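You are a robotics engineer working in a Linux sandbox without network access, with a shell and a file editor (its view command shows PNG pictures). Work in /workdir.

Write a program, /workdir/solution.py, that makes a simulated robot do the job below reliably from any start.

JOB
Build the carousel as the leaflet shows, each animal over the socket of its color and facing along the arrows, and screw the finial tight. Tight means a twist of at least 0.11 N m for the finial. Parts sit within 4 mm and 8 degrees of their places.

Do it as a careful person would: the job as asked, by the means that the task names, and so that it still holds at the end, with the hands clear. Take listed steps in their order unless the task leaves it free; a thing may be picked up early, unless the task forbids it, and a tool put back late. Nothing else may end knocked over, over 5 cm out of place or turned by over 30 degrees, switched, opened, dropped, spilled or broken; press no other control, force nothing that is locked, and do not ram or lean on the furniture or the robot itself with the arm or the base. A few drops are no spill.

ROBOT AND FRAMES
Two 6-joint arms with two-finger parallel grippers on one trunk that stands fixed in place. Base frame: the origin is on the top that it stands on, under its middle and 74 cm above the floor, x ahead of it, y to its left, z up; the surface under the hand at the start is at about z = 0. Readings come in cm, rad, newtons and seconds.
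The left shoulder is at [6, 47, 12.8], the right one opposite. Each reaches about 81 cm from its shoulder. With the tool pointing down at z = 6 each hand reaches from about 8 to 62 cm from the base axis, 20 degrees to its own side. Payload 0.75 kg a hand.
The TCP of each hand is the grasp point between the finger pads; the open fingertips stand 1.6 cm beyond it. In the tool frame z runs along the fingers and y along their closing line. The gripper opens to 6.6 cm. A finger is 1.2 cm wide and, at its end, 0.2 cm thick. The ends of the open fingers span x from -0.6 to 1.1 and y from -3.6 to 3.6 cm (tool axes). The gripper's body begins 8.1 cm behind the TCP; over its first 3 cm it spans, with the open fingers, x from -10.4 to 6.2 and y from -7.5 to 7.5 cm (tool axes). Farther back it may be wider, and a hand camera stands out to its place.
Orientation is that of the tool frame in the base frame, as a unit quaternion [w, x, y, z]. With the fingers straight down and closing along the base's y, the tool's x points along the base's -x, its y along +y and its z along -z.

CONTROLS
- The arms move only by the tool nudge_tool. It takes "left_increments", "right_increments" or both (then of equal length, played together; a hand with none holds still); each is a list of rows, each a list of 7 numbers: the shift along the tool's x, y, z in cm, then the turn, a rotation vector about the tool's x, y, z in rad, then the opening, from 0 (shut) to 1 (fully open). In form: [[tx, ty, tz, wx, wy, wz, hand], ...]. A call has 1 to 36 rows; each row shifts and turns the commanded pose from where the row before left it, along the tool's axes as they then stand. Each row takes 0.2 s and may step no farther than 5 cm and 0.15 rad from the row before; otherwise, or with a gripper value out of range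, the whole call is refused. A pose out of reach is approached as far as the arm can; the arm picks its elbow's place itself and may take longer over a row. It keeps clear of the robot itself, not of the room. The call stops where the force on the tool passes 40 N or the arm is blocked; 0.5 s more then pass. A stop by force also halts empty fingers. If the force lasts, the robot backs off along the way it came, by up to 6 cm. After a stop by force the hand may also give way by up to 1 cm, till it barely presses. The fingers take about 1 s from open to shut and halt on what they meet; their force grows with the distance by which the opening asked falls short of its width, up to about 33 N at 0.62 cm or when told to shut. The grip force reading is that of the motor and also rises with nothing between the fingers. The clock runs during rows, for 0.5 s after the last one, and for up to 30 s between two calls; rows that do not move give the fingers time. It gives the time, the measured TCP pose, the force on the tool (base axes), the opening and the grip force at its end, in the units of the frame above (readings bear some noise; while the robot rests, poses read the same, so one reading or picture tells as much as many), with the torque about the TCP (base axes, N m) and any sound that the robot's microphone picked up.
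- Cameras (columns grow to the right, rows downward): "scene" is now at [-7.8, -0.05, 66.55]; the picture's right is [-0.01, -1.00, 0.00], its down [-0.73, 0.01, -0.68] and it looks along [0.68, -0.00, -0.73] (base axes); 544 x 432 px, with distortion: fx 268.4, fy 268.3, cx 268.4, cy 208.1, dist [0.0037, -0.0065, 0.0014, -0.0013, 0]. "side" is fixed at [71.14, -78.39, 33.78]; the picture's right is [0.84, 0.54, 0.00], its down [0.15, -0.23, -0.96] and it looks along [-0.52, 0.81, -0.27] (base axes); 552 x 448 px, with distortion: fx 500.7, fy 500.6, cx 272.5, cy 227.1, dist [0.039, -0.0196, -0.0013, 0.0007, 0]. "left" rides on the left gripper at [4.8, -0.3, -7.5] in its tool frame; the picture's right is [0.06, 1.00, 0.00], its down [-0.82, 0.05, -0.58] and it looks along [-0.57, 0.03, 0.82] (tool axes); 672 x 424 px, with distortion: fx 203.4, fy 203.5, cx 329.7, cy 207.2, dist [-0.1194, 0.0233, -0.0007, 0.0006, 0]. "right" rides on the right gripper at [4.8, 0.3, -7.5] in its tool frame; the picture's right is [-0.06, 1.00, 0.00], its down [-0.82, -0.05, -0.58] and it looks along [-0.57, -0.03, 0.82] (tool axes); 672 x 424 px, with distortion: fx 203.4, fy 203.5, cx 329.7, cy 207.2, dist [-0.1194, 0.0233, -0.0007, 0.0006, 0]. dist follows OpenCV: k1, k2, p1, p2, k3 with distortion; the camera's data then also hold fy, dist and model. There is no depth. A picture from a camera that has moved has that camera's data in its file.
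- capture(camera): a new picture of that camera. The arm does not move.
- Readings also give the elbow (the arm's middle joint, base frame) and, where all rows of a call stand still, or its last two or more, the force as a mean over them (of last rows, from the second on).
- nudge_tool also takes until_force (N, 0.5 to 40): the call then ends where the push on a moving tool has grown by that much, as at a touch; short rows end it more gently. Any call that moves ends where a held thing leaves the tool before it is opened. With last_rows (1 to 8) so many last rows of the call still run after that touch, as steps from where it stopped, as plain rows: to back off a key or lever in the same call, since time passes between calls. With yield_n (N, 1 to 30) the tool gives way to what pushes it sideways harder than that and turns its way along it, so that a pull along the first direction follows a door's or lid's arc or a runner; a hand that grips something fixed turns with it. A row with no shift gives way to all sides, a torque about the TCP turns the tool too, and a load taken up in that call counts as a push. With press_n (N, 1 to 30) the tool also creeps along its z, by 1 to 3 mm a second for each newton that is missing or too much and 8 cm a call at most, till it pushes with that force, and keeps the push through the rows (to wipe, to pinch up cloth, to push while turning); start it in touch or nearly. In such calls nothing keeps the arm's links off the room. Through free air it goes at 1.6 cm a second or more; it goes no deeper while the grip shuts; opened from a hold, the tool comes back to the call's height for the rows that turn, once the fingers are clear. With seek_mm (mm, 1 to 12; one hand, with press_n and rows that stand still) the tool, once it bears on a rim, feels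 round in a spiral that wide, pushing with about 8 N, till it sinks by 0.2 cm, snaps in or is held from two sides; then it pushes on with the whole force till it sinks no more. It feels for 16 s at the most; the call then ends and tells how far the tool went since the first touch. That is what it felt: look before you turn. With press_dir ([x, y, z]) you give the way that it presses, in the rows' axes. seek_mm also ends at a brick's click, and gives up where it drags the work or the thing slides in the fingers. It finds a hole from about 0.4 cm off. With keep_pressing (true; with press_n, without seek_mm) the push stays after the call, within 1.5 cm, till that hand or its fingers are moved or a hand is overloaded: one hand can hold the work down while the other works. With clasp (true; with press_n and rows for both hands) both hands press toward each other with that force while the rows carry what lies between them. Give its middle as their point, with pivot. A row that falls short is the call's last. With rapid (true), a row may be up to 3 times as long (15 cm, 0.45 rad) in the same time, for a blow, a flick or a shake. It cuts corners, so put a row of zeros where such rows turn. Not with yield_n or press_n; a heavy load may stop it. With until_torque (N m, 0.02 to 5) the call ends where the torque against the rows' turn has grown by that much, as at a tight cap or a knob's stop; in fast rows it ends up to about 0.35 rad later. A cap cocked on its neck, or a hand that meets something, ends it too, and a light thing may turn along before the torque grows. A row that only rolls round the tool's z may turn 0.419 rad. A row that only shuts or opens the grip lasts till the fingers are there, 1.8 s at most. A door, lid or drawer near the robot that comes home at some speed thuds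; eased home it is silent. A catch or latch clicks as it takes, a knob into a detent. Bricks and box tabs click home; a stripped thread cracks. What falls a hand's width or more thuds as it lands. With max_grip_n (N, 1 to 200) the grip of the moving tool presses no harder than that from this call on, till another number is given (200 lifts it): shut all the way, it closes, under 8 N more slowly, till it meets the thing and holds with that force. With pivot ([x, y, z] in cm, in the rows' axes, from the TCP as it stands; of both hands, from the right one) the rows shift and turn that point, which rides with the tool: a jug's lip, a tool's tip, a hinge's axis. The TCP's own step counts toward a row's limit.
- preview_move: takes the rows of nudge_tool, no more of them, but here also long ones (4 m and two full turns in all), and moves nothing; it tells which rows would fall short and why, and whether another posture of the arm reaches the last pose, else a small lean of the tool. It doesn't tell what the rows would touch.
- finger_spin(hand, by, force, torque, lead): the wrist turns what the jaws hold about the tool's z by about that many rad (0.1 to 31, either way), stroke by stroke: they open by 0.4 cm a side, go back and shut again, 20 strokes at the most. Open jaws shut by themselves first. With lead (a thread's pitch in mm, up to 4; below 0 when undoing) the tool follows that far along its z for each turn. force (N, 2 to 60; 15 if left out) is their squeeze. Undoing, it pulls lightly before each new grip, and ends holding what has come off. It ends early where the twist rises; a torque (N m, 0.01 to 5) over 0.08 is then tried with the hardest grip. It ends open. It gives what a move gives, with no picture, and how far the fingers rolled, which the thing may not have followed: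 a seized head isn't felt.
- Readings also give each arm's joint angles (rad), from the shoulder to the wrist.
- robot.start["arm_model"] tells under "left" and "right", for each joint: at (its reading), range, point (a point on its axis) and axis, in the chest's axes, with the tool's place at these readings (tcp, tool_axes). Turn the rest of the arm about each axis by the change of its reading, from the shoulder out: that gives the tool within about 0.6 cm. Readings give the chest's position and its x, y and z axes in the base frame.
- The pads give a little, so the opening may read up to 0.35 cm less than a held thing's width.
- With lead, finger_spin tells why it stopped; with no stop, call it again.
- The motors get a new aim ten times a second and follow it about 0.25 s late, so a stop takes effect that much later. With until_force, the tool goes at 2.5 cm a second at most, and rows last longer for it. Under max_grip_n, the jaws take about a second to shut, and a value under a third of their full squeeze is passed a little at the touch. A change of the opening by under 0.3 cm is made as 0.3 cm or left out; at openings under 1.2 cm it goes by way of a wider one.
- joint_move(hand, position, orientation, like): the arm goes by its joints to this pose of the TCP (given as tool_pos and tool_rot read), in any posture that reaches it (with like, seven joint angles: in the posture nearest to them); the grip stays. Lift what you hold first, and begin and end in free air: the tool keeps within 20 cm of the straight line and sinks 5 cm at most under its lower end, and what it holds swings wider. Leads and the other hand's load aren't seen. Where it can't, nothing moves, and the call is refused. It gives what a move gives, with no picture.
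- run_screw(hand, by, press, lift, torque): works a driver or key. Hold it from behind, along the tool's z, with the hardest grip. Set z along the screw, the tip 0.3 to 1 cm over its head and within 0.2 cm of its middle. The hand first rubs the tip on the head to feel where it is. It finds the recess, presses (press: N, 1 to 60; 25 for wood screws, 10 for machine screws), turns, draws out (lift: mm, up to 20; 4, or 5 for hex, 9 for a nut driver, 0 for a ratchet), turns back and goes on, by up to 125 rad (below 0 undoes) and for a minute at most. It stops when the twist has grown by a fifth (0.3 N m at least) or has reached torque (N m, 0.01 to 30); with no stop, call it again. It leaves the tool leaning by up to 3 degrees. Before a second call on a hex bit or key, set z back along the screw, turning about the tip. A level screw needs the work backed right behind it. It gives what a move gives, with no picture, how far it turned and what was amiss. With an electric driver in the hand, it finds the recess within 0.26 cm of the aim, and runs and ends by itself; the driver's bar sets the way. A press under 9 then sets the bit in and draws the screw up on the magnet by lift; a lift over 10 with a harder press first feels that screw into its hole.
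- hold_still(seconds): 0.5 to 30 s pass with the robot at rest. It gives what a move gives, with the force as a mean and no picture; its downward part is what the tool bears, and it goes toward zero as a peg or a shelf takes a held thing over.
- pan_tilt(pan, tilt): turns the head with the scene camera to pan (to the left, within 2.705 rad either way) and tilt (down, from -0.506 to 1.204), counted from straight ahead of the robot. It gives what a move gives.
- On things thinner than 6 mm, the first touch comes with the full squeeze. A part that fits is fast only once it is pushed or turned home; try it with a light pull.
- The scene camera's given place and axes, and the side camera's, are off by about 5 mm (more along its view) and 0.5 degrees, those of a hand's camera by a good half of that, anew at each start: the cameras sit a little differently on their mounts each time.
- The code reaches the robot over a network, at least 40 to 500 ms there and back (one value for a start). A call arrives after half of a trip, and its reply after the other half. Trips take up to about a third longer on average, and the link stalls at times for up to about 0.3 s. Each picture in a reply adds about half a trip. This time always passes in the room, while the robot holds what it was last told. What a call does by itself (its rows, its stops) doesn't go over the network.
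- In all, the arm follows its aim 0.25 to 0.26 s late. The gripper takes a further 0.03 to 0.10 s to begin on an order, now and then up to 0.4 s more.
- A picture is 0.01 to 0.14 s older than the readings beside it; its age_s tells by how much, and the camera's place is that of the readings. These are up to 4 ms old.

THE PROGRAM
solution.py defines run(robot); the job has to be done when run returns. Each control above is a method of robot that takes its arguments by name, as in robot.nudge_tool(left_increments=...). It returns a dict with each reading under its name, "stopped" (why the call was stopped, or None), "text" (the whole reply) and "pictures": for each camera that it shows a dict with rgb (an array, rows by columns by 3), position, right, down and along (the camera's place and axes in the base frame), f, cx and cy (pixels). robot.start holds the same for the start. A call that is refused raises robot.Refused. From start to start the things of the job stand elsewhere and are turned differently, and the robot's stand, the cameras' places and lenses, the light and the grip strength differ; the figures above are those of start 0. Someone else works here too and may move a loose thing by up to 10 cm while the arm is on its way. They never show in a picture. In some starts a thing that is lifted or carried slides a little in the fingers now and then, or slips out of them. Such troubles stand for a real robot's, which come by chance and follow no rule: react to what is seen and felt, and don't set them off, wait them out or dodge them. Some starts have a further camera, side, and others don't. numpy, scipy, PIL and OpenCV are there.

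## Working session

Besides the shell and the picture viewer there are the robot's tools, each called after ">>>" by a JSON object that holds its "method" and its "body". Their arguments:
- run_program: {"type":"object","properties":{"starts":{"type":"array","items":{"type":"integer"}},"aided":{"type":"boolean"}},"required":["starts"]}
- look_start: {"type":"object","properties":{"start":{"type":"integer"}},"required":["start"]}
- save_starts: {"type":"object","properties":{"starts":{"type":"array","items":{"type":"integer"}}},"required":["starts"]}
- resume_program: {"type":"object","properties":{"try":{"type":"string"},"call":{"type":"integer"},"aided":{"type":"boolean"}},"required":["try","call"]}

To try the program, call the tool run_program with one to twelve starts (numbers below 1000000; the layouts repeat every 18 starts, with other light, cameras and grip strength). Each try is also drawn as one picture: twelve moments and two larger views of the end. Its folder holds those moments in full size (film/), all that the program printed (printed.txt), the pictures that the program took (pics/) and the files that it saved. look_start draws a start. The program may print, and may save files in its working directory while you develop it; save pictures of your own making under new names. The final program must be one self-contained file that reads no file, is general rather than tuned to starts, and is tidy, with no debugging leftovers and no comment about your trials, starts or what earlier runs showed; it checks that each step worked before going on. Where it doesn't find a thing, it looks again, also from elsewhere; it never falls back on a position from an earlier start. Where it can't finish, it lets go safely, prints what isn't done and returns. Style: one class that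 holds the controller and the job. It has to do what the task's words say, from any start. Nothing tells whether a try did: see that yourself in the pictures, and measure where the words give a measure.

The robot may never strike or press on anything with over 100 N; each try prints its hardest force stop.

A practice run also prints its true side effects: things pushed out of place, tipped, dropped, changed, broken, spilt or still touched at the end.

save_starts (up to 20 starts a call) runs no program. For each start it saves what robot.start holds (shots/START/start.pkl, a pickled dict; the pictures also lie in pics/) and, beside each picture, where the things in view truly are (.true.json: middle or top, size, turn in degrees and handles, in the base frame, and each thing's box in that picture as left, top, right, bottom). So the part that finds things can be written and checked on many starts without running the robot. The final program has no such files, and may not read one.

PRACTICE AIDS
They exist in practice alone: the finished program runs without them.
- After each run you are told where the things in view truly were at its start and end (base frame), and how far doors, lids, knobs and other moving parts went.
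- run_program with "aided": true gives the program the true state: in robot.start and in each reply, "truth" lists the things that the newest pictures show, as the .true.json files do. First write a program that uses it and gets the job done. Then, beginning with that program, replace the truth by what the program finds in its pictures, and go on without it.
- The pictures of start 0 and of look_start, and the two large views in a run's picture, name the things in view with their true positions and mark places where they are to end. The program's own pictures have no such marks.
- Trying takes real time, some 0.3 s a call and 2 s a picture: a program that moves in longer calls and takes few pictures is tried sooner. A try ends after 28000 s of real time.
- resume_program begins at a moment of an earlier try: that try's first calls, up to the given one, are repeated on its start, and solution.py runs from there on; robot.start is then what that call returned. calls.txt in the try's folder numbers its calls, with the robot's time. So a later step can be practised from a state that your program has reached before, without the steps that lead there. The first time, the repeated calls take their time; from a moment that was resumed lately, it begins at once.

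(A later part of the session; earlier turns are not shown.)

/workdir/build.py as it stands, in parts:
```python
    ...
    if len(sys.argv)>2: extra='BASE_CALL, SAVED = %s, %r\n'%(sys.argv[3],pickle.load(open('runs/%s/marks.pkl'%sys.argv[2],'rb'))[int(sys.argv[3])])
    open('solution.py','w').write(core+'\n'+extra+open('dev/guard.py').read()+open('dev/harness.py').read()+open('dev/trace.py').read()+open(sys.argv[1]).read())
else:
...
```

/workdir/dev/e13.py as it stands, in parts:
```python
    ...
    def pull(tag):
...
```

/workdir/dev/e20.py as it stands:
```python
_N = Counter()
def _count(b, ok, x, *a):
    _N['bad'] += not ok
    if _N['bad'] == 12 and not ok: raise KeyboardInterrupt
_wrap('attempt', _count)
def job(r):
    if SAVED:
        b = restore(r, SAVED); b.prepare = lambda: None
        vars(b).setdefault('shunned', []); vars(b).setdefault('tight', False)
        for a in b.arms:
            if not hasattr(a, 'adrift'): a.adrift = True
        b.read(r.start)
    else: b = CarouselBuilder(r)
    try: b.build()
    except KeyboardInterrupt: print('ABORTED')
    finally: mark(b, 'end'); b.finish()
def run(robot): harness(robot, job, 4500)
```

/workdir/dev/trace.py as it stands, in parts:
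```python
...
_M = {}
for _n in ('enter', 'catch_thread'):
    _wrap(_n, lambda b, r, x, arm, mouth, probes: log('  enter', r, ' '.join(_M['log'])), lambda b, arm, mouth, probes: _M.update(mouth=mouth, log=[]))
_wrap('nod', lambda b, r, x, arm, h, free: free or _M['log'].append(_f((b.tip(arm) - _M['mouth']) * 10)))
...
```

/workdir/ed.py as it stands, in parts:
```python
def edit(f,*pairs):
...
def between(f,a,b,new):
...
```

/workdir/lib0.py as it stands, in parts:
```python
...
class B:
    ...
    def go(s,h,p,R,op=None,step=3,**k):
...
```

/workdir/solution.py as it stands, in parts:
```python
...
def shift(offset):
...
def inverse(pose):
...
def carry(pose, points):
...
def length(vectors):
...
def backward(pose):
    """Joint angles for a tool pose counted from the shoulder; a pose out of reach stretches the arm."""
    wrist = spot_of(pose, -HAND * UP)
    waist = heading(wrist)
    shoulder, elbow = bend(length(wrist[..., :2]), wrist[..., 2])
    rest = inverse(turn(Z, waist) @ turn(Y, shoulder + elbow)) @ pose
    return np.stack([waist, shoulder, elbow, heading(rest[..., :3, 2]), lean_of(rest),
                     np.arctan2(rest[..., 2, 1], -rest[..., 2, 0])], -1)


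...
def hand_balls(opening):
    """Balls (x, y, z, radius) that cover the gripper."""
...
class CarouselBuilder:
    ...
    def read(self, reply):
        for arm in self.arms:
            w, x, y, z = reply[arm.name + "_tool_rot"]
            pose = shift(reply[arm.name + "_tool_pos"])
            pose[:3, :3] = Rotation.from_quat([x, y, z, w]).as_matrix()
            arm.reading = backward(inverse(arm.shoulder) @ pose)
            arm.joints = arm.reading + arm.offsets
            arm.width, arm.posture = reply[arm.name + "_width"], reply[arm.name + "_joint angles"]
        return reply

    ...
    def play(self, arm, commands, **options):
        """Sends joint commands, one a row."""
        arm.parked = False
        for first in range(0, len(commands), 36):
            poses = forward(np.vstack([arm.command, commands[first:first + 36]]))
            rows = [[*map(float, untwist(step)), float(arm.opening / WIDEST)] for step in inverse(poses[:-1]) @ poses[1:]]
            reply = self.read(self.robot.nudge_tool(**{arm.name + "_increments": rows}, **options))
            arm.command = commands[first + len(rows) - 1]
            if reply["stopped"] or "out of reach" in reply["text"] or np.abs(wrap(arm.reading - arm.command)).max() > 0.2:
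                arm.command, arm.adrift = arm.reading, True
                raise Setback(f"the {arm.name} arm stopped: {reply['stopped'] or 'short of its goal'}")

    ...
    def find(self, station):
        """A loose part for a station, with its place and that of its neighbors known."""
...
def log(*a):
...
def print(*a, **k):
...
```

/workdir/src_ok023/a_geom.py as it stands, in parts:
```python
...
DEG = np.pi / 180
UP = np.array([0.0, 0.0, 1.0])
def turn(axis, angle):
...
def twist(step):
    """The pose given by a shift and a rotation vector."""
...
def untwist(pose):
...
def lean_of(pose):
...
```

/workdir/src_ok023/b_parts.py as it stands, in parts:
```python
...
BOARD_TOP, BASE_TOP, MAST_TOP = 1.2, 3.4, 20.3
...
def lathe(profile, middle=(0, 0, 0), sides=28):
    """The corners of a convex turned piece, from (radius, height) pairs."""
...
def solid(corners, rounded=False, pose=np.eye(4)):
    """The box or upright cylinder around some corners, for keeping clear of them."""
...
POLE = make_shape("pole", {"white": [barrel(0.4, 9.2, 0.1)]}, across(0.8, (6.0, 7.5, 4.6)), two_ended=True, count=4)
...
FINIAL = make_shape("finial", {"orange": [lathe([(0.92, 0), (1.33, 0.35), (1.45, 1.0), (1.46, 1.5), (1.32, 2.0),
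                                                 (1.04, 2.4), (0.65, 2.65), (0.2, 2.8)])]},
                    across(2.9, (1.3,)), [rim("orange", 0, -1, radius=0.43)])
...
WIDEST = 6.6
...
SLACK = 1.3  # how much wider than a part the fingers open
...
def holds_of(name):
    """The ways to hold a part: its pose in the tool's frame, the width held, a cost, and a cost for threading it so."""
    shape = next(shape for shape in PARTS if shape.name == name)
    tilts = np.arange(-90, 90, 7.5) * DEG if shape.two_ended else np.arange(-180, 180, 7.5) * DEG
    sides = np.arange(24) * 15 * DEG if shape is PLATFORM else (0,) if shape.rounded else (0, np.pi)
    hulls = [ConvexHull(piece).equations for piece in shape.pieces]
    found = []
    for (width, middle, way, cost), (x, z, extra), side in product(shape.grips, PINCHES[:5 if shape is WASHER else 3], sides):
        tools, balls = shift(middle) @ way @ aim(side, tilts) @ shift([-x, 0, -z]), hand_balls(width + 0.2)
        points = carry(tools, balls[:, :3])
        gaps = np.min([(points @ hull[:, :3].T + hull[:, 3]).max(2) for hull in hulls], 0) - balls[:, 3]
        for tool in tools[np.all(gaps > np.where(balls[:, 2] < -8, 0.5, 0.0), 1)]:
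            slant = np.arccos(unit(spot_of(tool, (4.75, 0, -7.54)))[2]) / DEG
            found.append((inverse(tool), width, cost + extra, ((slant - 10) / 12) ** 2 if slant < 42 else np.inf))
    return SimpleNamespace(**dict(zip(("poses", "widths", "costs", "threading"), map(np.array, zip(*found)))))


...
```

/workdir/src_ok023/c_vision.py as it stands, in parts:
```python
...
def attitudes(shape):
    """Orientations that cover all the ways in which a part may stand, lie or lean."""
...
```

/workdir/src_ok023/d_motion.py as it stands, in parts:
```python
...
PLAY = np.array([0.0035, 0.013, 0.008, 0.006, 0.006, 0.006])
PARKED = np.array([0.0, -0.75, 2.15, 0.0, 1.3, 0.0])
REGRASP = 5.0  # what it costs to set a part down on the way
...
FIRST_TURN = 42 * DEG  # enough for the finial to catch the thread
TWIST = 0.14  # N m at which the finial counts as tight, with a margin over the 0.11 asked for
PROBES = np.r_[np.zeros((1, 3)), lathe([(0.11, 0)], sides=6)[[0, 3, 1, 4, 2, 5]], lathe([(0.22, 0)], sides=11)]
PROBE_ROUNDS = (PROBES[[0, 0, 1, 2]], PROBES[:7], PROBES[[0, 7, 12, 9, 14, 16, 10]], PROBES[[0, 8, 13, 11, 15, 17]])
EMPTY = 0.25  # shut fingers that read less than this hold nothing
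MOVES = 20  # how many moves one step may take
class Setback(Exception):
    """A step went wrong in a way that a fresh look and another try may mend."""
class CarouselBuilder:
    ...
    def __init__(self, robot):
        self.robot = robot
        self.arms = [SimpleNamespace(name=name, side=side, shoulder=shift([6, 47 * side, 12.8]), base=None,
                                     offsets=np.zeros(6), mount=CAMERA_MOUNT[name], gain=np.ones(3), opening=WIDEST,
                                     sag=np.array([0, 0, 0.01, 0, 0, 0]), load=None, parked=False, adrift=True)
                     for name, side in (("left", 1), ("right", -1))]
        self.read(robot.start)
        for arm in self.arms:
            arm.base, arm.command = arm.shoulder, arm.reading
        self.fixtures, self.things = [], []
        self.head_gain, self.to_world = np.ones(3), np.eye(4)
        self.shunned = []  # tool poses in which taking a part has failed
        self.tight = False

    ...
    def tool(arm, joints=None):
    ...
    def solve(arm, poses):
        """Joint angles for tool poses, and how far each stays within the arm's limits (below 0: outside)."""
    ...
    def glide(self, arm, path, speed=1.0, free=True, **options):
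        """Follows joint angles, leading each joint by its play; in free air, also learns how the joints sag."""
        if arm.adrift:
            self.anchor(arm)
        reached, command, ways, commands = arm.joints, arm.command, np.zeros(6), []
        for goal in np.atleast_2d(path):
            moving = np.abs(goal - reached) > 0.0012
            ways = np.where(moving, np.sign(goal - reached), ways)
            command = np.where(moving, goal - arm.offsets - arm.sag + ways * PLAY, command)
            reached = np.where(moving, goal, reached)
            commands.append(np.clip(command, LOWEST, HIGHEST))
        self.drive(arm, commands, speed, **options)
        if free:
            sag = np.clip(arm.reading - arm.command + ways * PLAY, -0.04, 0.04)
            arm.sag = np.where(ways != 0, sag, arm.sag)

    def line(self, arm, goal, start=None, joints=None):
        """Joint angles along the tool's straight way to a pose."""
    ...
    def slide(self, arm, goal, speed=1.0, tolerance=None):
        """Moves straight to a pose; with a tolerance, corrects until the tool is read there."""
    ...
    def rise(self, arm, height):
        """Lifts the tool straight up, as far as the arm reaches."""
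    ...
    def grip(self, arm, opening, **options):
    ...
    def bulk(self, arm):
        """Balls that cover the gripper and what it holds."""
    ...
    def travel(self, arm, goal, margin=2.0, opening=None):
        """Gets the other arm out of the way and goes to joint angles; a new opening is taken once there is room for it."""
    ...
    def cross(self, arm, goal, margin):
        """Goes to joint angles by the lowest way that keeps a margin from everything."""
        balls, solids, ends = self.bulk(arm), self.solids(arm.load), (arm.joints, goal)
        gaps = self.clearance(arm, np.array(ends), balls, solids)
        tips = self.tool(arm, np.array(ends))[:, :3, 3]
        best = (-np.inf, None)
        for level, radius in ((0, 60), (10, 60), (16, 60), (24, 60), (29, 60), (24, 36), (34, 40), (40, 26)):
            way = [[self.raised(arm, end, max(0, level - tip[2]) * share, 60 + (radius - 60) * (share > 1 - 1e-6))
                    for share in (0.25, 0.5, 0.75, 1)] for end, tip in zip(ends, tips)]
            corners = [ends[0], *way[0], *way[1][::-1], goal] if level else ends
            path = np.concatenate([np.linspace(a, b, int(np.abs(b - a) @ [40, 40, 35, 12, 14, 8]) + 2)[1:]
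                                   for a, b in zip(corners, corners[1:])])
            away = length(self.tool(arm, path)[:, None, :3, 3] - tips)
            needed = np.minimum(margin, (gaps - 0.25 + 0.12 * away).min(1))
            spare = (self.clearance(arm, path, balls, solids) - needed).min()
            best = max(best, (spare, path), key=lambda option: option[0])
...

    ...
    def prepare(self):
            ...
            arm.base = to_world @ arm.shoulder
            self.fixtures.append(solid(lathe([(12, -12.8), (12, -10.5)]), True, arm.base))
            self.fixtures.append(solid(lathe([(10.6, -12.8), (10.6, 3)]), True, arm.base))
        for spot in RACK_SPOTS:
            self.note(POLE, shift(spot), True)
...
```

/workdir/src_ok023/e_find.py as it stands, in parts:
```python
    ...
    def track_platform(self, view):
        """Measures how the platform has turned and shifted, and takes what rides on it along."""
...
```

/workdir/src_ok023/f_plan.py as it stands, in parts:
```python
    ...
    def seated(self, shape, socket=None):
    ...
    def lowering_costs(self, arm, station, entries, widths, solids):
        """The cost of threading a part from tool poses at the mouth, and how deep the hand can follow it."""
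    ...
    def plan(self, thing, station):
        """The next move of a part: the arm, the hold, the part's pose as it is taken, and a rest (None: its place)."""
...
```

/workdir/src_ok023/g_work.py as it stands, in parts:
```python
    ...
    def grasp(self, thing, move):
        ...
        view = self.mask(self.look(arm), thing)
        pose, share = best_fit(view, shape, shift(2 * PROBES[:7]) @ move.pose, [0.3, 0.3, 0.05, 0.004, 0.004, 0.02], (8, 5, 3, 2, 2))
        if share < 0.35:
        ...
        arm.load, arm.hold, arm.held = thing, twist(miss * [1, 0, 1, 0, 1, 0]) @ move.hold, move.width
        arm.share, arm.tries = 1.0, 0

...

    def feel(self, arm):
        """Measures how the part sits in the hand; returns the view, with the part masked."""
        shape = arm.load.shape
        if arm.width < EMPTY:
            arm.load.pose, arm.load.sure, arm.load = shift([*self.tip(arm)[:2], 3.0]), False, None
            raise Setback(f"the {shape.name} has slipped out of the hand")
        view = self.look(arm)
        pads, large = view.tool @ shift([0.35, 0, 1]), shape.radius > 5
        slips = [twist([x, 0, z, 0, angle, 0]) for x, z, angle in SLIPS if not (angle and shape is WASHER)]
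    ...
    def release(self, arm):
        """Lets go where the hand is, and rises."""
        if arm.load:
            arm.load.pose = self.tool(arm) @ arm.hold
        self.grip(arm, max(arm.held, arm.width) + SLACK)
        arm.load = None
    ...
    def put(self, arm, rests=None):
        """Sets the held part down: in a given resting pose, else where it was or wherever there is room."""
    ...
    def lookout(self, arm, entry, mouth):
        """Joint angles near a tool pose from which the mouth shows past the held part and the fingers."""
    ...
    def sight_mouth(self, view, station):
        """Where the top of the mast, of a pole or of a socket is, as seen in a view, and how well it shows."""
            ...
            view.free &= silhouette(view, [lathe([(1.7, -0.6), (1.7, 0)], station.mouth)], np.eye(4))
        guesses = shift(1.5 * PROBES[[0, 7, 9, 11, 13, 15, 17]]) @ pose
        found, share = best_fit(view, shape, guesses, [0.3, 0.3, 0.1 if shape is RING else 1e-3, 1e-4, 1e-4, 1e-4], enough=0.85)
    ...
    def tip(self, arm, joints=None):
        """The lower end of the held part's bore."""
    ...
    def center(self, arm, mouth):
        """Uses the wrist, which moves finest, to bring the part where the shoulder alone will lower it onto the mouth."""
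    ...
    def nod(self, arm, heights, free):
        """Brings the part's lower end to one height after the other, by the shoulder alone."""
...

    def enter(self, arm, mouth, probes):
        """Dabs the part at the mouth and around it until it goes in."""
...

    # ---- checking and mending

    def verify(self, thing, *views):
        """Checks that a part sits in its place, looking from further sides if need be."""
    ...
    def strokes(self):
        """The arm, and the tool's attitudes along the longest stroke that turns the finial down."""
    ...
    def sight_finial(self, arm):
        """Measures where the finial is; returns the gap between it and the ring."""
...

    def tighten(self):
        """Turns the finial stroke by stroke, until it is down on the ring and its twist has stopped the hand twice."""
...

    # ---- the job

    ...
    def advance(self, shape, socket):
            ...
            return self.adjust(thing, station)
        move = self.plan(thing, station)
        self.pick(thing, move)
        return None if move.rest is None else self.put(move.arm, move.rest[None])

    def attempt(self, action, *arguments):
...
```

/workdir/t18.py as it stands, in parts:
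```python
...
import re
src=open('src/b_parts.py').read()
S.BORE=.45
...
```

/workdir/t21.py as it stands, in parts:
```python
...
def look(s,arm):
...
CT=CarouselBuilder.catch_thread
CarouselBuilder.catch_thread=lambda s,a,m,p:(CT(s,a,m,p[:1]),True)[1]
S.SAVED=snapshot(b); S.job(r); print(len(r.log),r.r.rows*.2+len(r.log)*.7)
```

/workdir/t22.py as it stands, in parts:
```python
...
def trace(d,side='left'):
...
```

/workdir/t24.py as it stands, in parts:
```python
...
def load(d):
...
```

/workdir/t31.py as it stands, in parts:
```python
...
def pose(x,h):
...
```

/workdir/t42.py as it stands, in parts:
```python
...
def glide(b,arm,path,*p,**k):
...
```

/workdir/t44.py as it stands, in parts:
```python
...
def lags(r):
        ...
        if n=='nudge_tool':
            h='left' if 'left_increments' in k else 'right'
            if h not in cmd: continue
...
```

```bash
cd /workdir && cat > t46.py <<'EOF'
# how near the hand came to its own shoulder: all nudges of all runs
import sys,glob,pickle
from solution import *
SH={'left':shift([6,47,12.8]),'right':shift([6,-47,12.8])}
def P(p,q): T=shift(p); T[:3,:3]=Rotation.from_quat([*q[1:],q[0]]).as_matrix(); return T
out=[]
for f in sorted(glob.glob('runs/0[12]*/log.pkl')):
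    try: st,log=pickle.load(open(f,'rb'))
    except Exception: continue
    for i,(n,k,x) in enumerate(log,1):
        if n!='nudge_tool' or isinstance(x,str): continue
        h='left' if 'left_increments' in k else 'right'
        T=inverse(SH[h])@P(x[h+'_tool_pos'],x[h+'_tool_rot']); B=hand_balls(x[h+'_width']); p=carry(T,B[:,:3])
        d=length(p[:,:2])-B[:,3]; d[p[:,2]-B[:,3]>8]=99; j=d.argmin(); bad='out of reach' in x['text']
        if d[j]<13 or bad: out.append((d[j],f[5:-8],i,h,p[j].round(1),B[j].round(1),backward(T).round(2),x['text'][x['text'].find('(row'):][:70] if bad else ''))
out.sort(key=lambda o:o[0])
for o in out[:25]: print('%.1f'%o[0],*o[1:])
print(len(out))
for o in out[25:]:
    if o[-1]: print('%.1f'%o[0],*o[1:])
EOF
python3 t46.py | cut -c1-230
```

```text
7.5 023_start4 203 left [9.  1.3 8.4] [ 4.8  0.4 -7.7  1.6] [ 0.16 -0.86  2.52 -0.06  1.26  0.03] 
8.7 023_start3 517 left [10.3 -0.2  7.6] [ 4.8 -0.4 -7.7  1.6] [ 0.06 -0.6   2.48 -0.23  1.43  0.55] 
9.1 023_start4 199 left [ 8.4 -6.6  8.8] [-10.1  -1.1 -10.5   1.6] [-0.62 -0.33  2.39  0.42  1.39  2.48] 
9.2 022_start4 1757 right [4.1 9.4 8.6] [-0.4 -5.  -7.   1. ] [ 1.23 -1.02  2.54 -0.05  1.05  1.64] 
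9.4 012_start9 512 right [9.9 5.8 8.9] [-1.6 -6.1 -9.8  2.1] [ 0.7  -0.51  2.45 -0.27  1.31  2.02] 
9.4 023_start9 537 right [9.7 6.3 8.8] [-1.6 -6.1 -9.8  2.1] [ 0.72 -0.49  2.45 -0.26  1.33  2.04] 
9.7 012_start9 510 right [ 9.4 -6.3  7.8] [-10.1  -1.1 -10.5   1.6] [-0.38 -0.32  2.41  0.39  1.42  2.29] 
9.8 012_start9 574 right [11.5 -2.9  3.5] [ 1.6 -6.1 -9.8  2.1] [-0.46 -0.2   2.54  0.59  1.39  0.59] 
9.8 023_start9 535 right [ 9.5 -6.3  8. ] [-10.1  -1.1 -10.5   1.6] [-0.37 -0.32  2.4   0.38  1.43  2.29] 
10.1 023_start3 519 left [ -1.2 -11.6   8.3] [-10.1  -1.1 -10.5   1.6] [-1.31 -0.37  2.42  0.32  1.48  2.16] 
10.1 012_start9 583 right [11.8 -2.9  3.7] [ 1.6 -6.1 -9.8  2.1] [-0.45 -0.19  2.52  0.59  1.41  0.59] 
10.1 012_start4 872 right [-2.6 11.5  5.4] [-10.1   1.1 -10.5   1.6] [ 1.65 -0.28  2.44 -0.48  1.33 -2.2 ] 
10.2 012_start9 570 right [12.  -2.8  0.3] [ 1.6 -6.1 -9.8  2.1] [-0.44 -0.07  2.56  0.62  1.28  0.49] 
10.2 012_start9 578 right [12.  -2.8  0.2] [ 1.6 -6.1 -9.8  2.1] [-0.44 -0.06  2.56  0.62  1.27  0.49] 
10.2 012_start9 585 right [12.  -2.8  0.2] [ 1.6 -6.1 -9.8  2.1] [-0.44 -0.06  2.56  0.62  1.27  0.5 ] 
10.2 012_start9 580 right [12.  -2.9  0.1] [ 1.6 -6.1 -9.8  2.1] [-0.45 -0.05  2.56  0.62  1.27  0.48] 
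10.2 012_start9 579 right [12.  -3.   0.6] [ 1.6 -6.1 -9.8  2.1] [-0.45 -0.08  2.56  0.61  1.29  0.5 ] 
10.2 012_start9 576 right [12.  -2.9  0.1] [ 1.6 -6.1 -9.8  2.1] [-0.45 -0.05  2.56  0.62  1.28  0.49] 
10.3 012_start9 581 right [12.  -2.9 -0. ] [ 1.6 -6.1 -9.8  2.1] [-0.45 -0.05  2.56  0.62  1.27  0.49] (row 1: the arm would meet the robot's body; short by 0.8 cm and 0.0 r
10.3 012_start9 568 right [12.  -2.9  3.4] [ 1.6 -6.1 -9.8  2.1] [-0.46 -0.17  2.52  0.61  1.4   0.58] 
10.4 012_start9 586 right [12.1 -3.   0.5] [ 1.6 -6.1 -9.8  2.1] [-0.45 -0.07  2.55  0.61  1.29  0.49] 
10.4 012_start9 571 right [12.1 -3.   0.4] [ 1.6 -6.1 -9.8  2.1] [-0.45 -0.06  2.55  0.61  1.28  0.51] 
10.4 012_start9 587 right [12.1 -3.  -0.1] [ 1.6 -6.1 -9.8  2.1] [-0.45 -0.05  2.56  0.61  1.26  0.48] (row 2: the arm would meet the robot's body; short by 0.8 cm and 0.017
10.4 012_start9 577 right [12.1 -3.1  0.6] [ 1.6 -6.1 -9.8  2.1] [-0.45 -0.07  2.55  0.6   1.29  0.5 ] 
10.4 023_start3 547 left [12.4  2.  -1.7] [ 1.6  6.1 -9.8  2.1] [ 0.18 -0.01  2.56 -0.43  1.18 -0.43] 
124
10.5 012_start9 572 right [12.2 -3.1 -0.2] [ 1.6 -6.1 -9.8  2.1] [-0.45 -0.04  2.56  0.61  1.26  0.48] (row 2: the arm would meet the robot's body; short by 0.7 cm and 0.0 r
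10.6 023_start3 529 left [12.5  2.1 -1.6] [ 1.6  6.1 -9.8  2.1] [ 0.17 -0.02  2.56 -0.43  1.18 -0.42] (row 1: the arm would meet the robot's body; short by 0.4 cm and 0.017
11.1 023_start3 535 left [13.   2.6  0.2] [-1.6 -6.1 -9.8  2.1] [ 0.21 -0.01  2.51 -0.45  1.36  2.74] (row 2: the arm would meet the robot's body; short by 0.5 cm and 0.0 r
11.4 023_start3 521 left [13.2  3.   5.7] [-1.6 -6.1 -9.8  2.1] [ 0.23 -0.17  2.43 -0.43  1.57  2.64] (row 26: the arm would meet the robot's body; short by 2.8 cm and 0.0 
```

```bash
cd /workdir && cat ed.py && cat > e1.py <<'EOF'
from ed import *
edit('src/b_parts.py',
 ("((slant - 10) / 12) ** 2 if slant < 42 else np.inf))", "((slant - 10) / 12) ** 2 + 6 * (cost > 1) if slant < 42 else np.inf))"))
edit('src/d_motion.py',
 ("PARKED = np", "SAG = np.array([0, 0.005, 0.01, 0, 0, 0])\nPARKED = np"),
 ("""PROBES = np.r_[np.zeros((1, 3)), lathe([(0.11, 0)], sides=6)[[0, 3, 1, 4, 2, 5]], lathe([(0.22, 0)], sides=11)]
PROBE_ROUNDS = (PROBES[[0, 0, 1, 2]], PROBES[:7], PROBES[[0, 7, 12, 9, 14, 16, 10]], PROBES[[0, 8, 13, 11, 15, 17]])
""", """NEARBY = np.r_[np.zeros((1, 3)), lathe([(0.1, 0)], sides=6)]
AROUND = np.stack(np.meshgrid(*[np.linspace(-0.6, 0.6, 31)] * 2, [0.0]), -1)[:, :, 0]  # where a mouth may lie from its sighting
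DABS = (5, 6, 7, 7)  # how often a held part is dabbed at its mouth after each sighting
"""),
 ("sag=np.array([0, 0, 0.01, 0, 0, 0]), load=None, parked=False, adrift=True)", "sag=SAG, mast=MAST_TOP * UP, load=None, parked=False, adrift=True)"),
 ("np.clip(arm.reading - arm.command + ways * PLAY, -0.04, 0.04)", "np.clip(arm.reading - arm.command + ways * PLAY, -0.06, 0.06)"),
 ("""        balls, solids, ends = self.bulk(arm), self.solids(arm.load), (arm.joints, goal)
""", """        if arm.load is None and np.abs(arm.sag - SAG).max() > 0.025:
            arm.sag, arm.adrift = SAG, True
        balls, solids, ends = self.bulk(arm), self.solids(arm.load), (arm.joints, goal)
"""),
 ("""            self.fixtures.append(solid(lathe([(12, -12.8), (12, -10.5)]), True, arm.base))
            self.fixtures.append(solid(lathe([(10.6, -12.8), (10.6, 3)]), True, arm.base))
""", """            self.fixtures.append(solid(lathe([(12, -12.8), (12, 3)]), True, arm.base))
"""))
edit('src/g_work.py',
 ("shift(2 * PROBES[:7]) @ move.pose", "shift(2.2 * NEARBY) @ move.pose"),
 ("arm.share, arm.tries = 1.0, 0", "arm.share, arm.tries, arm.dabs = 1.0, 0, []"),
 ("shift(1.5 * PROBES[[0, 7, 9, 11, 13, 15, 17]]) @ pose", "shift(3.3 * NEARBY) @ pose"))
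EOF
python3 e1.py
```

```text
def edit(f,*pairs):
    s=open(f).read()
    for a,b in pairs:
        assert s.count(a)==1,(s.count(a),a)
        s=s.replace(a,b)
    open(f,'w').write(s)
def between(f,a,b,new):
    s=open(f).read(); i=s.index(a); j=s.index(b,i) if b else len(s)
    open(f,'w').write(s[:i]+new+s[j:])
```

```bash
cd /workdir && cat > t47.py <<'EOF'
# simulate the dab search: fixed rings against the belief
import numpy as np,cv2
from src_sim import *
EOF
cat > t47.py <<'EOF'
import numpy as np,cv2
rng=np.random.default_rng(0); L=lambda v:np.linalg.norm(v,axis=-1)
ring=lambda r,n:np.array([(r*np.cos(a),r*np.sin(a)) for a in np.arange(n)*2*np.pi/n])
PR=np.r_[np.zeros((1,2)),ring(.11,6)[[0,3,1,4,2,5]],ring(.22,11)]; RO=(PR[[0,0,1,2]],PR[:7],PR[[0,7,12,9,14,16,10]],PR[[0,8,13,11,15,17]])
A=np.stack(np.meshgrid(*[np.linspace(-.6,.6,31)]*2),-1)
def likeliest(m,dabs,p):
    odds=(1+(L(A)/p[0])**2)**-p[1]
    for s,c in dabs:
        near=np.exp(-(L(m+A-s)/p[2])**2)
        odds=odds*((0.02+near**.5)*(1-p[4]*near**4) if c else 1-p[3]*near)
    return m+A.reshape(-1,2)[cv2.GaussianBlur(odds,(0,0),2).argmax()]
def trial(kind,p):
    bias=rng.normal(0,.08 if rng.random()<.85 else .2,2); dabs=[]; n=0
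    for k,cnt in enumerate((5,6,7,7)):
        m=bias+rng.normal(0,.04,2); drift=rng.normal(0,.03,2)
        for j in range(len(RO[k]) if p is None else cnt):
            s=(m+RO[k][j] if p is None else likeliest(m,dabs,p))+rng.normal(0,.07,2); d=L(s+drift+rng.normal(0,.03,2)); n+=1
            if d<(.095 if kind=='mast' else .11 if kind=='pole' else .15): return n
            dabs.append((s,kind=='mast' and d<.16))
    return 40
for kind in('mast','pole','bead'):
  for p in (None,(.2,2.5,.15,.8,.6),(.2,2,.15,.9,.6),(.2,2,.13,.9,.6),(.25,2,.17,.9,.6),(.15,1.5,.15,.95,.6)):
    N=np.array([trial(kind,p) for _ in range(3000)]); print(kind,p,'mean %.2f  >5 %.3f >11 %.3f fail %.4f'%(N.mean(),(N>5).mean(),(N>11).mean(),(N==40).mean()))
EOF
python3 t47.py
```

```text
mast None mean 8.25  >5 0.378 >11 0.194 fail 0.0880
mast (0.2, 2.5, 0.15, 0.8, 0.6) mean 4.91  >5 0.293 >11 0.076 fail 0.0107
mast (0.2, 2, 0.15, 0.9, 0.6) mean 4.37  >5 0.255 >11 0.060 fail 0.0060
mast (0.2, 2, 0.13, 0.9, 0.6) mean 4.67  >5 0.268 >11 0.062 fail 0.0143
mast (0.25, 2, 0.17, 0.9, 0.6) mean 4.71  >5 0.265 >11 0.072 fail 0.0113
mast (0.15, 1.5, 0.15, 0.95, 0.6) mean 4.50  >5 0.253 >11 0.054 fail 0.0063
pole None mean 6.32  >5 0.277 >11 0.136 fail 0.0567
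pole (0.2, 2.5, 0.15, 0.8, 0.6) mean 5.62  >5 0.258 >11 0.114 fail 0.0440
pole (0.2, 2, 0.15, 0.9, 0.6) mean 6.40  >5 0.269 >11 0.139 fail 0.0637
pole (0.2, 2, 0.13, 0.9, 0.6) mean 5.80  >5 0.256 >11 0.116 fail 0.0483
pole (0.25, 2, 0.17, 0.9, 0.6) mean 8.10  >5 0.301 >11 0.187 fail 0.1107
pole (0.15, 1.5, 0.15, 0.95, 0.6) mean 7.14  >5 0.275 >11 0.154 fail 0.0880
bead None mean 4.12  >5 0.158 >11 0.076 fail 0.0313
bead (0.2, 2.5, 0.15, 0.8, 0.6) mean 3.31  >5 0.132 >11 0.052 fail 0.0120
bead (0.2, 2, 0.15, 0.9, 0.6) mean 3.15  >5 0.125 >11 0.045 fail 0.0110
bead (0.2, 2, 0.13, 0.9, 0.6) mean 2.99  >5 0.117 >11 0.037 fail 0.0087
bead (0.25, 2, 0.17, 0.9, 0.6) mean 3.16  >5 0.117 >11 0.044 fail 0.0120
bead (0.15, 1.5, 0.15, 0.95, 0.6) mean 3.12  >5 0.127 >11 0.045 fail 0.0073
```

```bash
cd /workdir && cat > e2.py <<'EOF'
from ed import *
between('src/g_work.py', "    def enter(self", "    # ---- checking and mending", '''    def dab(self, arm, mouth):
        """Lowers the part where the mouth most likely is, judging by its sighting and by the dabs so far."""
        odds = (1 + (length(AROUND) / 0.2) ** 2) ** -2
        for spot, partway in arm.dabs:
            near = np.exp(-(length((mouth + AROUND - spot)[..., :2]) / 0.13) ** 2)
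            odds *= (0.02 + near ** 0.4) * (1 - 0.6 * near ** 3) if partway else 1 - 0.85 * near
        self.center(arm, mouth + AROUND.reshape(-1, 3)[cv2.GaussianBlur(odds, (0, 0), 2).argmax()])
        self.nod(arm, [mouth[2] - 0.6], free=False)
        arm.dabs.append((self.tip(arm), self.tip(arm)[2] < mouth[2] - 0.3))

    def enter(self, arm, mouth, count):
        """Dabs the part at the mouth until it goes in."""
        width = arm.width
        for _ in range(count):
            self.dab(arm, mouth)
            if arm.dabs[-1][1]:
                self.nod(arm, [mouth[2] - 1.1], free=False)
                if arm.width < EMPTY:
                    return True
                if self.tip(arm)[2] < mouth[2] - 0.75:
                    self.feel(arm)
                    way, lean = self.tip(arm) - mouth, lean_of(self.tool(arm) @ arm.hold)
                    if way[2] < -0.6 and length(way[:2]) < 0.7 and lean < 12 * DEG and abs(arm.width - width) < 0.2:
                        return True
                    arm.dabs.pop()
                    return False
            self.nod(arm, self.tip(arm)[2] + np.array([1.1, 0.6]), free=True)
        return False

    def catch_thread(self, arm, mouth, count):
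        """Sets the finial on the mast and gives it a first turn, until it holds against a light pull."""
        start = self.tool(arm)
        for _ in range(count):
            self.dab(arm, mouth)
            axis = shift(self.tip(arm))
            turns = turn(Z, np.linspace(0, -FIRST_TURN, 9)[1:])
            self.glide(arm, self.solve(arm, axis @ turns @ inverse(axis) @ shift(-0.2 * UP) @ self.tool(arm))[0], free=False)
            height = self.tip(arm)[2]
            self.nod(arm, [height + 0.9], free=False)
            if self.tip(arm)[2] < height + 0.35:
                return True
            self.slide(arm, shift(0.5 * UP) @ start)
            self.slide(arm, start, tolerance=0.2)
        return False

    def best_entry(self, arm, station, hold, width, thing):
        """The best seat for a held part, the tool's pose at the mouth, and how deep the hand can follow; or None."""
        entries = shift(station.depth * UP) @ station.seats @ inverse(hold)
        costs, depths = self.lowering_costs(arm, station, entries, np.full(len(entries), width), self.solids(thing, floors=False))
        best = (costs + station.costs).argmin()
        return (best, entries[best], depths[best]) if np.isfinite(costs[best]) else None

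    def sight_mast(self, thing, station, move):
        """Sights the mast with the empty hand from where it will thread a part that hides the mast."""
        arm = move.arm
        entry = self.best_entry(arm, station, move.hold, move.width, thing)[1]
        self.travel(arm, self.solve(arm, shift(UP) @ entry)[0], margin=1.5, opening=WIDEST)
        mouth, share = self.sight_mouth(self.look(arm), station)
        arm.mast = mouth if share > 0.4 else station.mouth

    def insert(self, arm, shape, socket):
        """Threads the held part, lowers it and lets go."""
        thing, station = arm.load, self.station(shape, socket)
        choice = self.best_entry(arm, station, arm.hold, arm.held, thing)
        if choice is None or arm.tries >= len(DABS):
            return self.put(arm)
        (best, planned, depth), mouth = choice, arm.mast
        count, arm.tries = DABS[arm.tries], arm.tries + 1
        if shape.radius > 5:
            self.travel(arm, self.solve(arm, shift(2.5 * UP) @ planned)[0], margin=1.5)
        else:
            self.travel(arm, self.lookout(arm, planned, station.mouth), margin=1.5)
        view = self.feel(arm)
        if socket:
            self.track_platform(view)
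            station = self.station(shape, socket)
        if length(untwist(inverse(planned) @ station.seats[best] @ inverse(arm.hold))[3:]) > 10 * DEG:
            return None
        if shape.radius < 5:
            mouth, share = self.sight_mouth(view, station)
            if share < 0.25 and socket and shape is not POLE:
                return self.verify(self.seated(POLE, socket))
        entry = shift(mouth - station.seats[best, :3, 3]) @ station.seats[best]
        self.slide(arm, shift(1.3 * UP) @ entry @ inverse(arm.hold), tolerance=0.3)
        self.feel(arm)
        self.slide(arm, shift(0.7 * UP) @ entry @ inverse(arm.hold), tolerance=0.2)
        if not (self.catch_thread if shape is FINIAL else self.enter)(arm, mouth, count):
            raise Setback(f"the {shape.name} does not go in")
        if shape is not FINIAL:
            drift = (station.mouth - mouth) * (socket is not None and shape is not POLE) * depth / (POLE.height - 1.4)
            with suppress(Setback):
                self.glide(arm, self.line(arm, shift(drift - (depth - 0.05) * UP) @ entry @ inverse(arm.hold)), speed=0.8, free=False)
        self.release(arm)
        thing.pose, thing.seated, thing.socket = entry if shape is FINIAL else station.seats[best], True, socket
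        return self.verify(thing, self.look(arm))

''')
between('src/g_work.py', "    def tighten(self", "    # ---- the job", '''    def stroke(self, arm, attitudes, **options):
        """Grips the finial, turns it and goes back with open fingers; tells whether its twist has stopped the hand."""
        tools, opening, stopped = shift(self.seated(FINIAL).pose[:3, 3] + 1.4 * UP) @ attitudes, arm.opening, False
        path = self.solve(arm, tools)[0]
        self.slide(arm, tools[0], tolerance=0.12)
        self.grip(arm, 0, max_grip_n=20)
        try:
            self.glide(arm, self.solve(arm, shift(-0.2 * UP) @ tools[1:])[0], speed=1.5, free=False, **options)
        except Setback as stop:
            stopped = "torque" in str(stop)
        self.grip(arm, opening, max_grip_n=200)
        self.glide(arm, path[np.abs(path[:, 5] - arm.joints[5]).argmin()::-1], speed=2)
        return stopped

    def tighten(self):
        """Turns the finial down on the ring until its twist has stopped the hand twice.

        The hand springs back after such a stop, so a short plain stroke comes last; the light grip limits its twist.
        """
        (arm, attitudes), stops = self.strokes(), 0
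        above = shift(self.seated(FINIAL).pose[:3, 3] + 3.9 * UP) @ attitudes[0]
        self.travel(arm, self.solve(arm, above)[0], margin=1.0, opening=FINIAL.grips[0][0] + SLACK)
        for _ in range(500 // len(attitudes)):
            self.sight_finial(arm)
            if stops == 2:
                self.stroke(arm, attitudes[:4])
                break
            stops = stops + 1 if self.stroke(arm, attitudes, until_torque=TWIST) else 0
        gap = self.sight_finial(arm)
        self.rise(arm, 4)
        if stops < 2 or gap > 0.35:
            raise Setback("the finial is not tight on the ring")
        self.tight = True

''')
edit('src/g_work.py',
 ("""            if arm.load:
                return self.insert""", """            if arm.load:
                self.check_load(arm)
                return self.insert"""),
 ("""    def feel(self, arm):
        \"\"\"Measures how the part sits in the hand; returns the view, with the part masked.\"\"\"
        shape = arm.load.shape
        if arm.width < EMPTY:
            arm.load.pose, arm.load.sure, arm.load = shift([*self.tip(arm)[:2], 3.0]), False, None
            raise Setback(f"the {shape.name} has slipped out of the hand")
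        view = self.look(arm)
""", """    def check_load(self, arm):
        thing = arm.load
        if arm.width < EMPTY:
            thing.pose, thing.sure, arm.load = shift([*self.tip(arm)[:2], 3.0]), False, None
            raise Setback(f"the {thing.shape.name} has slipped out of the hand")

    def feel(self, arm):
        \"\"\"Measures how the part sits in the hand; returns the view, with the part masked.\"\"\"
        self.check_load(arm)
        shape, view = arm.load.shape, self.look(arm)
"""),
 ("""        move = self.plan(thing, station)
        self.pick""", """        move = self.plan(thing, station)
        if shape.radius > 5 and move.rest is None:
            self.sight_mast(thing, station, move)
        self.pick"""))
edit('dev/trace.py', ("lambda b, r, x, arm, mouth, probes: log('  enter', r, ' '.join(_M['log'])), lambda b, arm, mouth, probes: _M.update(mouth=mouth, log=[]))",
  "lambda b, r, x, arm, mouth, n: log('  enter', r, ' '.join(_M['log'])), lambda b, arm, mouth, n: _M.update(mouth=mouth, log=[]))"))
edit('t21.py', ("CT(s,a,m,p[:1])", "CT(s,a,m,1)"))
edit('dev/e20.py', ("            if not hasattr(a, 'adrift'): a.adrift = True\n", "            vars(a).setdefault('mast', MAST_TOP * UP); vars(a).setdefault('dabs', [])\n"))
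EOF
python3 e2.py && python3 build.py dev/e20.py && (timeout 560 python3 t20.py q 0 1 2 3 4 5 6 7 8 > o1.txt 2>&1 & timeout 560 python3 t20.py q 9 10 11 12 13 14 15 16 17 > o2.txt 2>&1; wait; cat o1.txt o2.txt | grep -v missing | cut -c1-250)
```

```text
== 0
duck        yellow  7.3 2.3s  [r w1.6 pick az 130 tilt  0 top -> rest [-19.  -8.] lean 0] [l w1.6 pick az-120 tilt 38 top -> az  -0 tilt 38 top drop 0.0]
snail       green   7.0 1.5s  [r w1.6 pick az 180 tilt  8 top -> rest [-19.  -8.] lean 0] [l w1.6 pick az-120 tilt 38 top -> az -90 tilt 38 top drop 0.0]
== 1
duck        yellow 19.9 5.5s  [r w5.1 pick az 155 tilt 38 low -> rest [ -6. -35.] lean 0] [r w1.6 pick az  -0 tilt  8 top -> rest [-20. -14.] lean 0] [l w1.6 pick az-120 tilt 38 top -> az  -0 tilt 38 top drop 0.0]
finial              5.7 22.4s  [r w2.9 pick az -75 tilt 38 top -> az  45 tilt 38 top drop 0.0]
== 2
duck        yellow -1.0 1.7s  FAIL
snail       green   7.0 2.6s  [r w1.6 pick az  -0 tilt 30 low -> rest [-21.   5.] lean 0] [l w1.6 pick az-120 tilt 38 top -> az  -0 tilt 38 top drop 0.0]
whale       blue    7.0 2.4s  [l w1.6 pick az -87 tilt  7 low -> rest [-20.   5.] lean 0] [r w1.6 pick az 120 tilt 38 top -> az  -0 tilt 38 top drop 0.0]
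== 3
rabbit      pink    7.9 2.0s  [l w1.6 pick az-133 tilt 52 low -> rest [ 0. 23.] lean 0] [l w1.6 pick az  60 tilt 38 top -> az  -0 tilt 38 top drop 0.0]
whale       blue    7.5 2.2s  [r w1.6 pick az  71 tilt  7 low -> rest [ -5. -16.] lean 0] [l w1.6 pick az -30 tilt 38 top -> az -90 tilt 38 top drop 0.0]
== 4
rabbit      pink   13.9 1.5s  [l w5.1 pick az -87 tilt 38 top -> rest [ 1. 24.] lean 0] [l w1.6 pick az  30 tilt 38 top -> az  -0 tilt 38 top drop 0.0]
duck        yellow  7.3 2.1s  [r w1.6 pick az-156 tilt  0 top -> rest [-20. -16.] lean 0] [l w1.6 pick az-120 tilt 38 top -> az  -0 tilt 38 top drop 0.0]
snail       green   7.0 1.9s  [r w1.6 pick az 180 tilt 23 top -> rest [-21. -16.] lean 0] [l w1.6 pick az-120 tilt 38 top -> az -90 tilt 38 top drop 0.0]
finial              6.2 21.7s  [r w2.9 pick az 120 tilt 45 top -> az  45 tilt 45 top drop 0.0]
== 5
short bead  yellow  6.6 1.5s  [r w1.9 pick az 158 tilt 38 top -> az  30 tilt 38 top drop 6.0]
rabbit      pink    7.4 1.8s  [l w1.6 pick az 166 tilt 30 top -> rest [-4. 25.] lean 0] [l w1.6 pick az  60 tilt 38 top -> az  -0 tilt 38 top drop 0.0]
duck        yellow 14.0 3.0s  [r w5.1 pick az  59 tilt 38 top -> rest [ -7. -17.] lean 0] [l w1.6 pick az -60 tilt 38 top -> az  -0 tilt 38 top drop 0.0]
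snail       green   7.0 2.1s  [l w1.6 pick az   0 tilt  0 top -> rest [ 1. 24.] lean 0] [l w1.6 pick az  60 tilt 38 top -> az -90 tilt 38 top drop 0.0]
== 6
duck        yellow 14.1 2.8s  [r w5.1 pick az  26 tilt 38 low -> rest [ -7. -17.] lean 0] [l w1.6 pick az -60 tilt 38 top -> az  -0 tilt 38 top drop 0.0]
snail       green   7.0 3.3s  [l w1.6 pick az 180 tilt  0 top -> rest [-21.  11.] lean 0] [l w1.6 pick az-150 tilt 38 top -> az -90 tilt 38 top drop 0.0]
whale       blue   -1.0 2.0s  FAIL
== 7
rabbit      pink   -1.0 2.0s  FAIL
duck        yellow  7.3 2.1s  [r w1.6 pick az-128 tilt  0 top -> rest [-20. -16.] lean 0] [l w1.6 pick az-120 tilt 38 top -> az  -0 tilt 38 top drop 0.0]
snail       green   7.0 1.9s  [r w1.6 pick az 180 tilt 15 top -> rest [-21. -16.] lean 0] [l w1.6 pick az-120 tilt 38 top -> az -90 tilt 38 top drop 0.0]
finial             -1.0 20.8s  FAIL
== 8
short bead  yellow  6.5 1.4s  [r w1.9 pick az -88 tilt 38 top -> az  30 tilt 38 top drop 6.0]
duck        yellow  7.3 2.5s  [r w1.6 pick az -36 tilt  0 top -> rest [-20. -16.] lean 0] [l w1.6 pick az-120 tilt 38 top -> az  -0 tilt 38 top drop 0.0]
whale       blue    6.0 1.9s  [l w1.6 pick az-174 tilt 15 top -> az  90 tilt 15 top drop 1.6]
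finial              7.4 18.2s  [r w2.9 pick az -30 tilt 45 top -> az  45 tilt 45 top drop 0.0]
== 9
rabbit      pink    7.6 1.4s  [l w1.6 pick az  16 tilt  8 top -> rest [-21.  16.] lean 0] [r w1.6 pick az 120 tilt 30 top -> az  -0 tilt 30 top drop 0.0]
snail       green   7.0 1.2s  [r w1.6 pick az 180 tilt 15 top -> rest [ -7. -17.] lean 0] [r w1.6 pick az -30 tilt 38 top -> az  90 tilt 38 top drop 0.0]
== 10
long bead   green  -1.0 1.7s  FAIL
whale       blue    6.5 2.5s  [l w1.6 pick az-117 tilt  0 top -> az  90 tilt  0 top drop 1.6]
== 11
== 12
duck        yellow  8.2 2.3s  [r w1.6 pick az 105 tilt 40 top -> rest [-20. -16.] lean 0] [l w1.6 pick az-120 tilt 38 top -> az  -0 tilt 38 top drop 0.0]
snail       green   7.0 2.5s  [r w1.6 pick az 180 tilt  0 top -> rest [-21. -16.] lean 0] [l w1.6 pick az-120 tilt 38 top -> az -90 tilt 38 top drop 0.0]
whale       blue    5.7 3.0s  [l w1.6 pick az  91 tilt 15 top -> az  90 tilt 15 top drop 1.6]
== 13
whale       blue   -1.0 2.3s  FAIL
== 14
rabbit      pink   -1.0 1.6s  FAIL
duck        yellow  7.3 3.1s  [r w1.6 pick az 100 tilt  0 top -> rest [-19.  -8.] lean 0] [l w1.6 pick az-120 tilt 38 top -> az  -0 tilt 38 top drop 0.0]
finial              7.3 20.4s  [r w2.9 pick az 105 tilt 45 top -> az  45 tilt 45 top drop 0.0]
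== 15
short bead  yellow  6.5 1.7s  [r w1.9 pick az -99 tilt 38 top -> az  30 tilt 38 top drop 6.0]
duck        yellow  7.3 2.1s  [r w1.6 pick az -36 tilt 52 low -> rest [-25.  13.] lean 0] [l w1.6 pick az 120 tilt 38 top -> az  -0 tilt 38 top drop 0.0]
whale       blue   -1.0 2.7s  FAIL
crown ring          6.8 1.4s  [r w2.8 pick az  23 tilt 33 low -> az  90 tilt 60 top drop 0.3]
finial              5.6 24.7s  [r w2.9 pick az 120 tilt 38 top -> az  45 tilt 38 top drop 0.0]
== 16
short bead  yellow  6.7 1.5s  [r w1.9 pick az-140 tilt 38 top -> az  30 tilt 38 top drop 6.0]
whale       blue    5.8 2.5s  [l w1.6 pick az 155 tilt  8 top -> az  90 tilt  8 top drop 1.6]
== 17
duck        yellow  7.7 1.9s  [r w1.6 pick az 139 tilt 45 low -> rest [ -7. -17.] lean 0] [l w1.6 pick az -60 tilt 38 top -> az  -0 tilt 38 top drop 0.0]
whale       blue    5.6 2.2s  [l w1.6 pick az -14 tilt 23 top -> az -90 tilt 23 top drop 0.0]
```

```bash
cd /workdir && python3 - <<'EOF'
import json,cv2,numpy as np
ims=[]
for k,names in ((2,'duck'),(6,'whale'),(7,'rabbit'),(10,'long bead'),(13,'whale'),(14,'rabbit'),(15,'whale'),(1,'duck')):
    T=json.load(open(f'shots/{k}/pics/000_scene.true.json'))['things']
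    t=[t for t in T if names in t['name']][0]
    print(k,{a:t[a] for a in t if a in('name','centre','size','yaw','tilt')},'near:',[(u['name'],u['centre'],u.get('tilt')) for u in T if u is not t and np.hypot(*np.subtract(u['centre'],t['centre'])[:2])<9+u['size'][0]/2 and 'board' not in u['name']])
    im=cv2.imread(f'shots/{k}/pics/000_scene.png'); b=t['box']; c=[int((b[0]+b[2])/2),int((b[1]+b[3])/2)]
    im=cv2.copyMakeBorder(im,60,60,60,60,cv2.BORDER_CONSTANT); im=cv2.resize(im[c[1]+10:c[1]+110,c[0]+10:c[0]+110],None,fx=3.5,fy=3.5,interpolation=cv2.INTER_CUBIC); cv2.putText(im,str(k),(5,20),0,.7,(0,255,0),2); ims.append(im)
cv2.imwrite('v/fails.png',np.vstack([np.hstack(ims[:4]),np.hstack(ims[4:])]))
EOF
```

```text
2 {'name': 'wooden duck', 'centre': [18.3, -21.3, 0.8], 'size': [5.3, 1.6, 3.7], 'yaw': 93.0, 'tilt': 90} near: [('short bead', [26.3, -18.8, 1.8], 0)]
6 {'name': 'wooden whale', 'centre': [26.9, 43.9, 0.8], 'size': [5.2, 1.6, 3.2], 'yaw': -21.0, 'tilt': 90} near: [('carousel pole', [29.0, 36.0, 5.8], 0)]
7 {'name': 'wooden rabbit', 'centre': [18.8, 36.8, 0.8], 'size': [5.1, 1.6, 3.9], 'yaw': -99.0, 'tilt': 90} near: []
10 {'name': 'long bead', 'centre': [12.5, -35.8, 0.9], 'size': [1.9, 1.9, 2.8], 'yaw': -178.0, 'tilt': 90} near: [('wooden duck', [17.8, -36.2, 3.1], 0)]
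13 {'name': 'wooden whale', 'centre': [12.7, 4.2, 0.8], 'size': [5.2, 1.6, 3.2], 'yaw': -104.0, 'tilt': 90} near: []
14 {'name': 'wooden rabbit', 'centre': [19.7, 41.7, 0.8], 'size': [5.1, 1.6, 3.9], 'yaw': -115.0, 'tilt': 90} near: [('carousel pole', [29.0, 41.0, 5.8], 0)]
15 {'name': 'wooden whale', 'centre': [20.1, 7.0, 0.8], 'size': [5.2, 1.6, 3.2], 'yaw': 93.0, 'tilt': 90} near: []
1 {'name': 'wooden duck', 'centre': [18.6, -4.1, 0.8], 'size': [5.3, 1.6, 3.7], 'yaw': 65.0, 'tilt': 90} near: []
```

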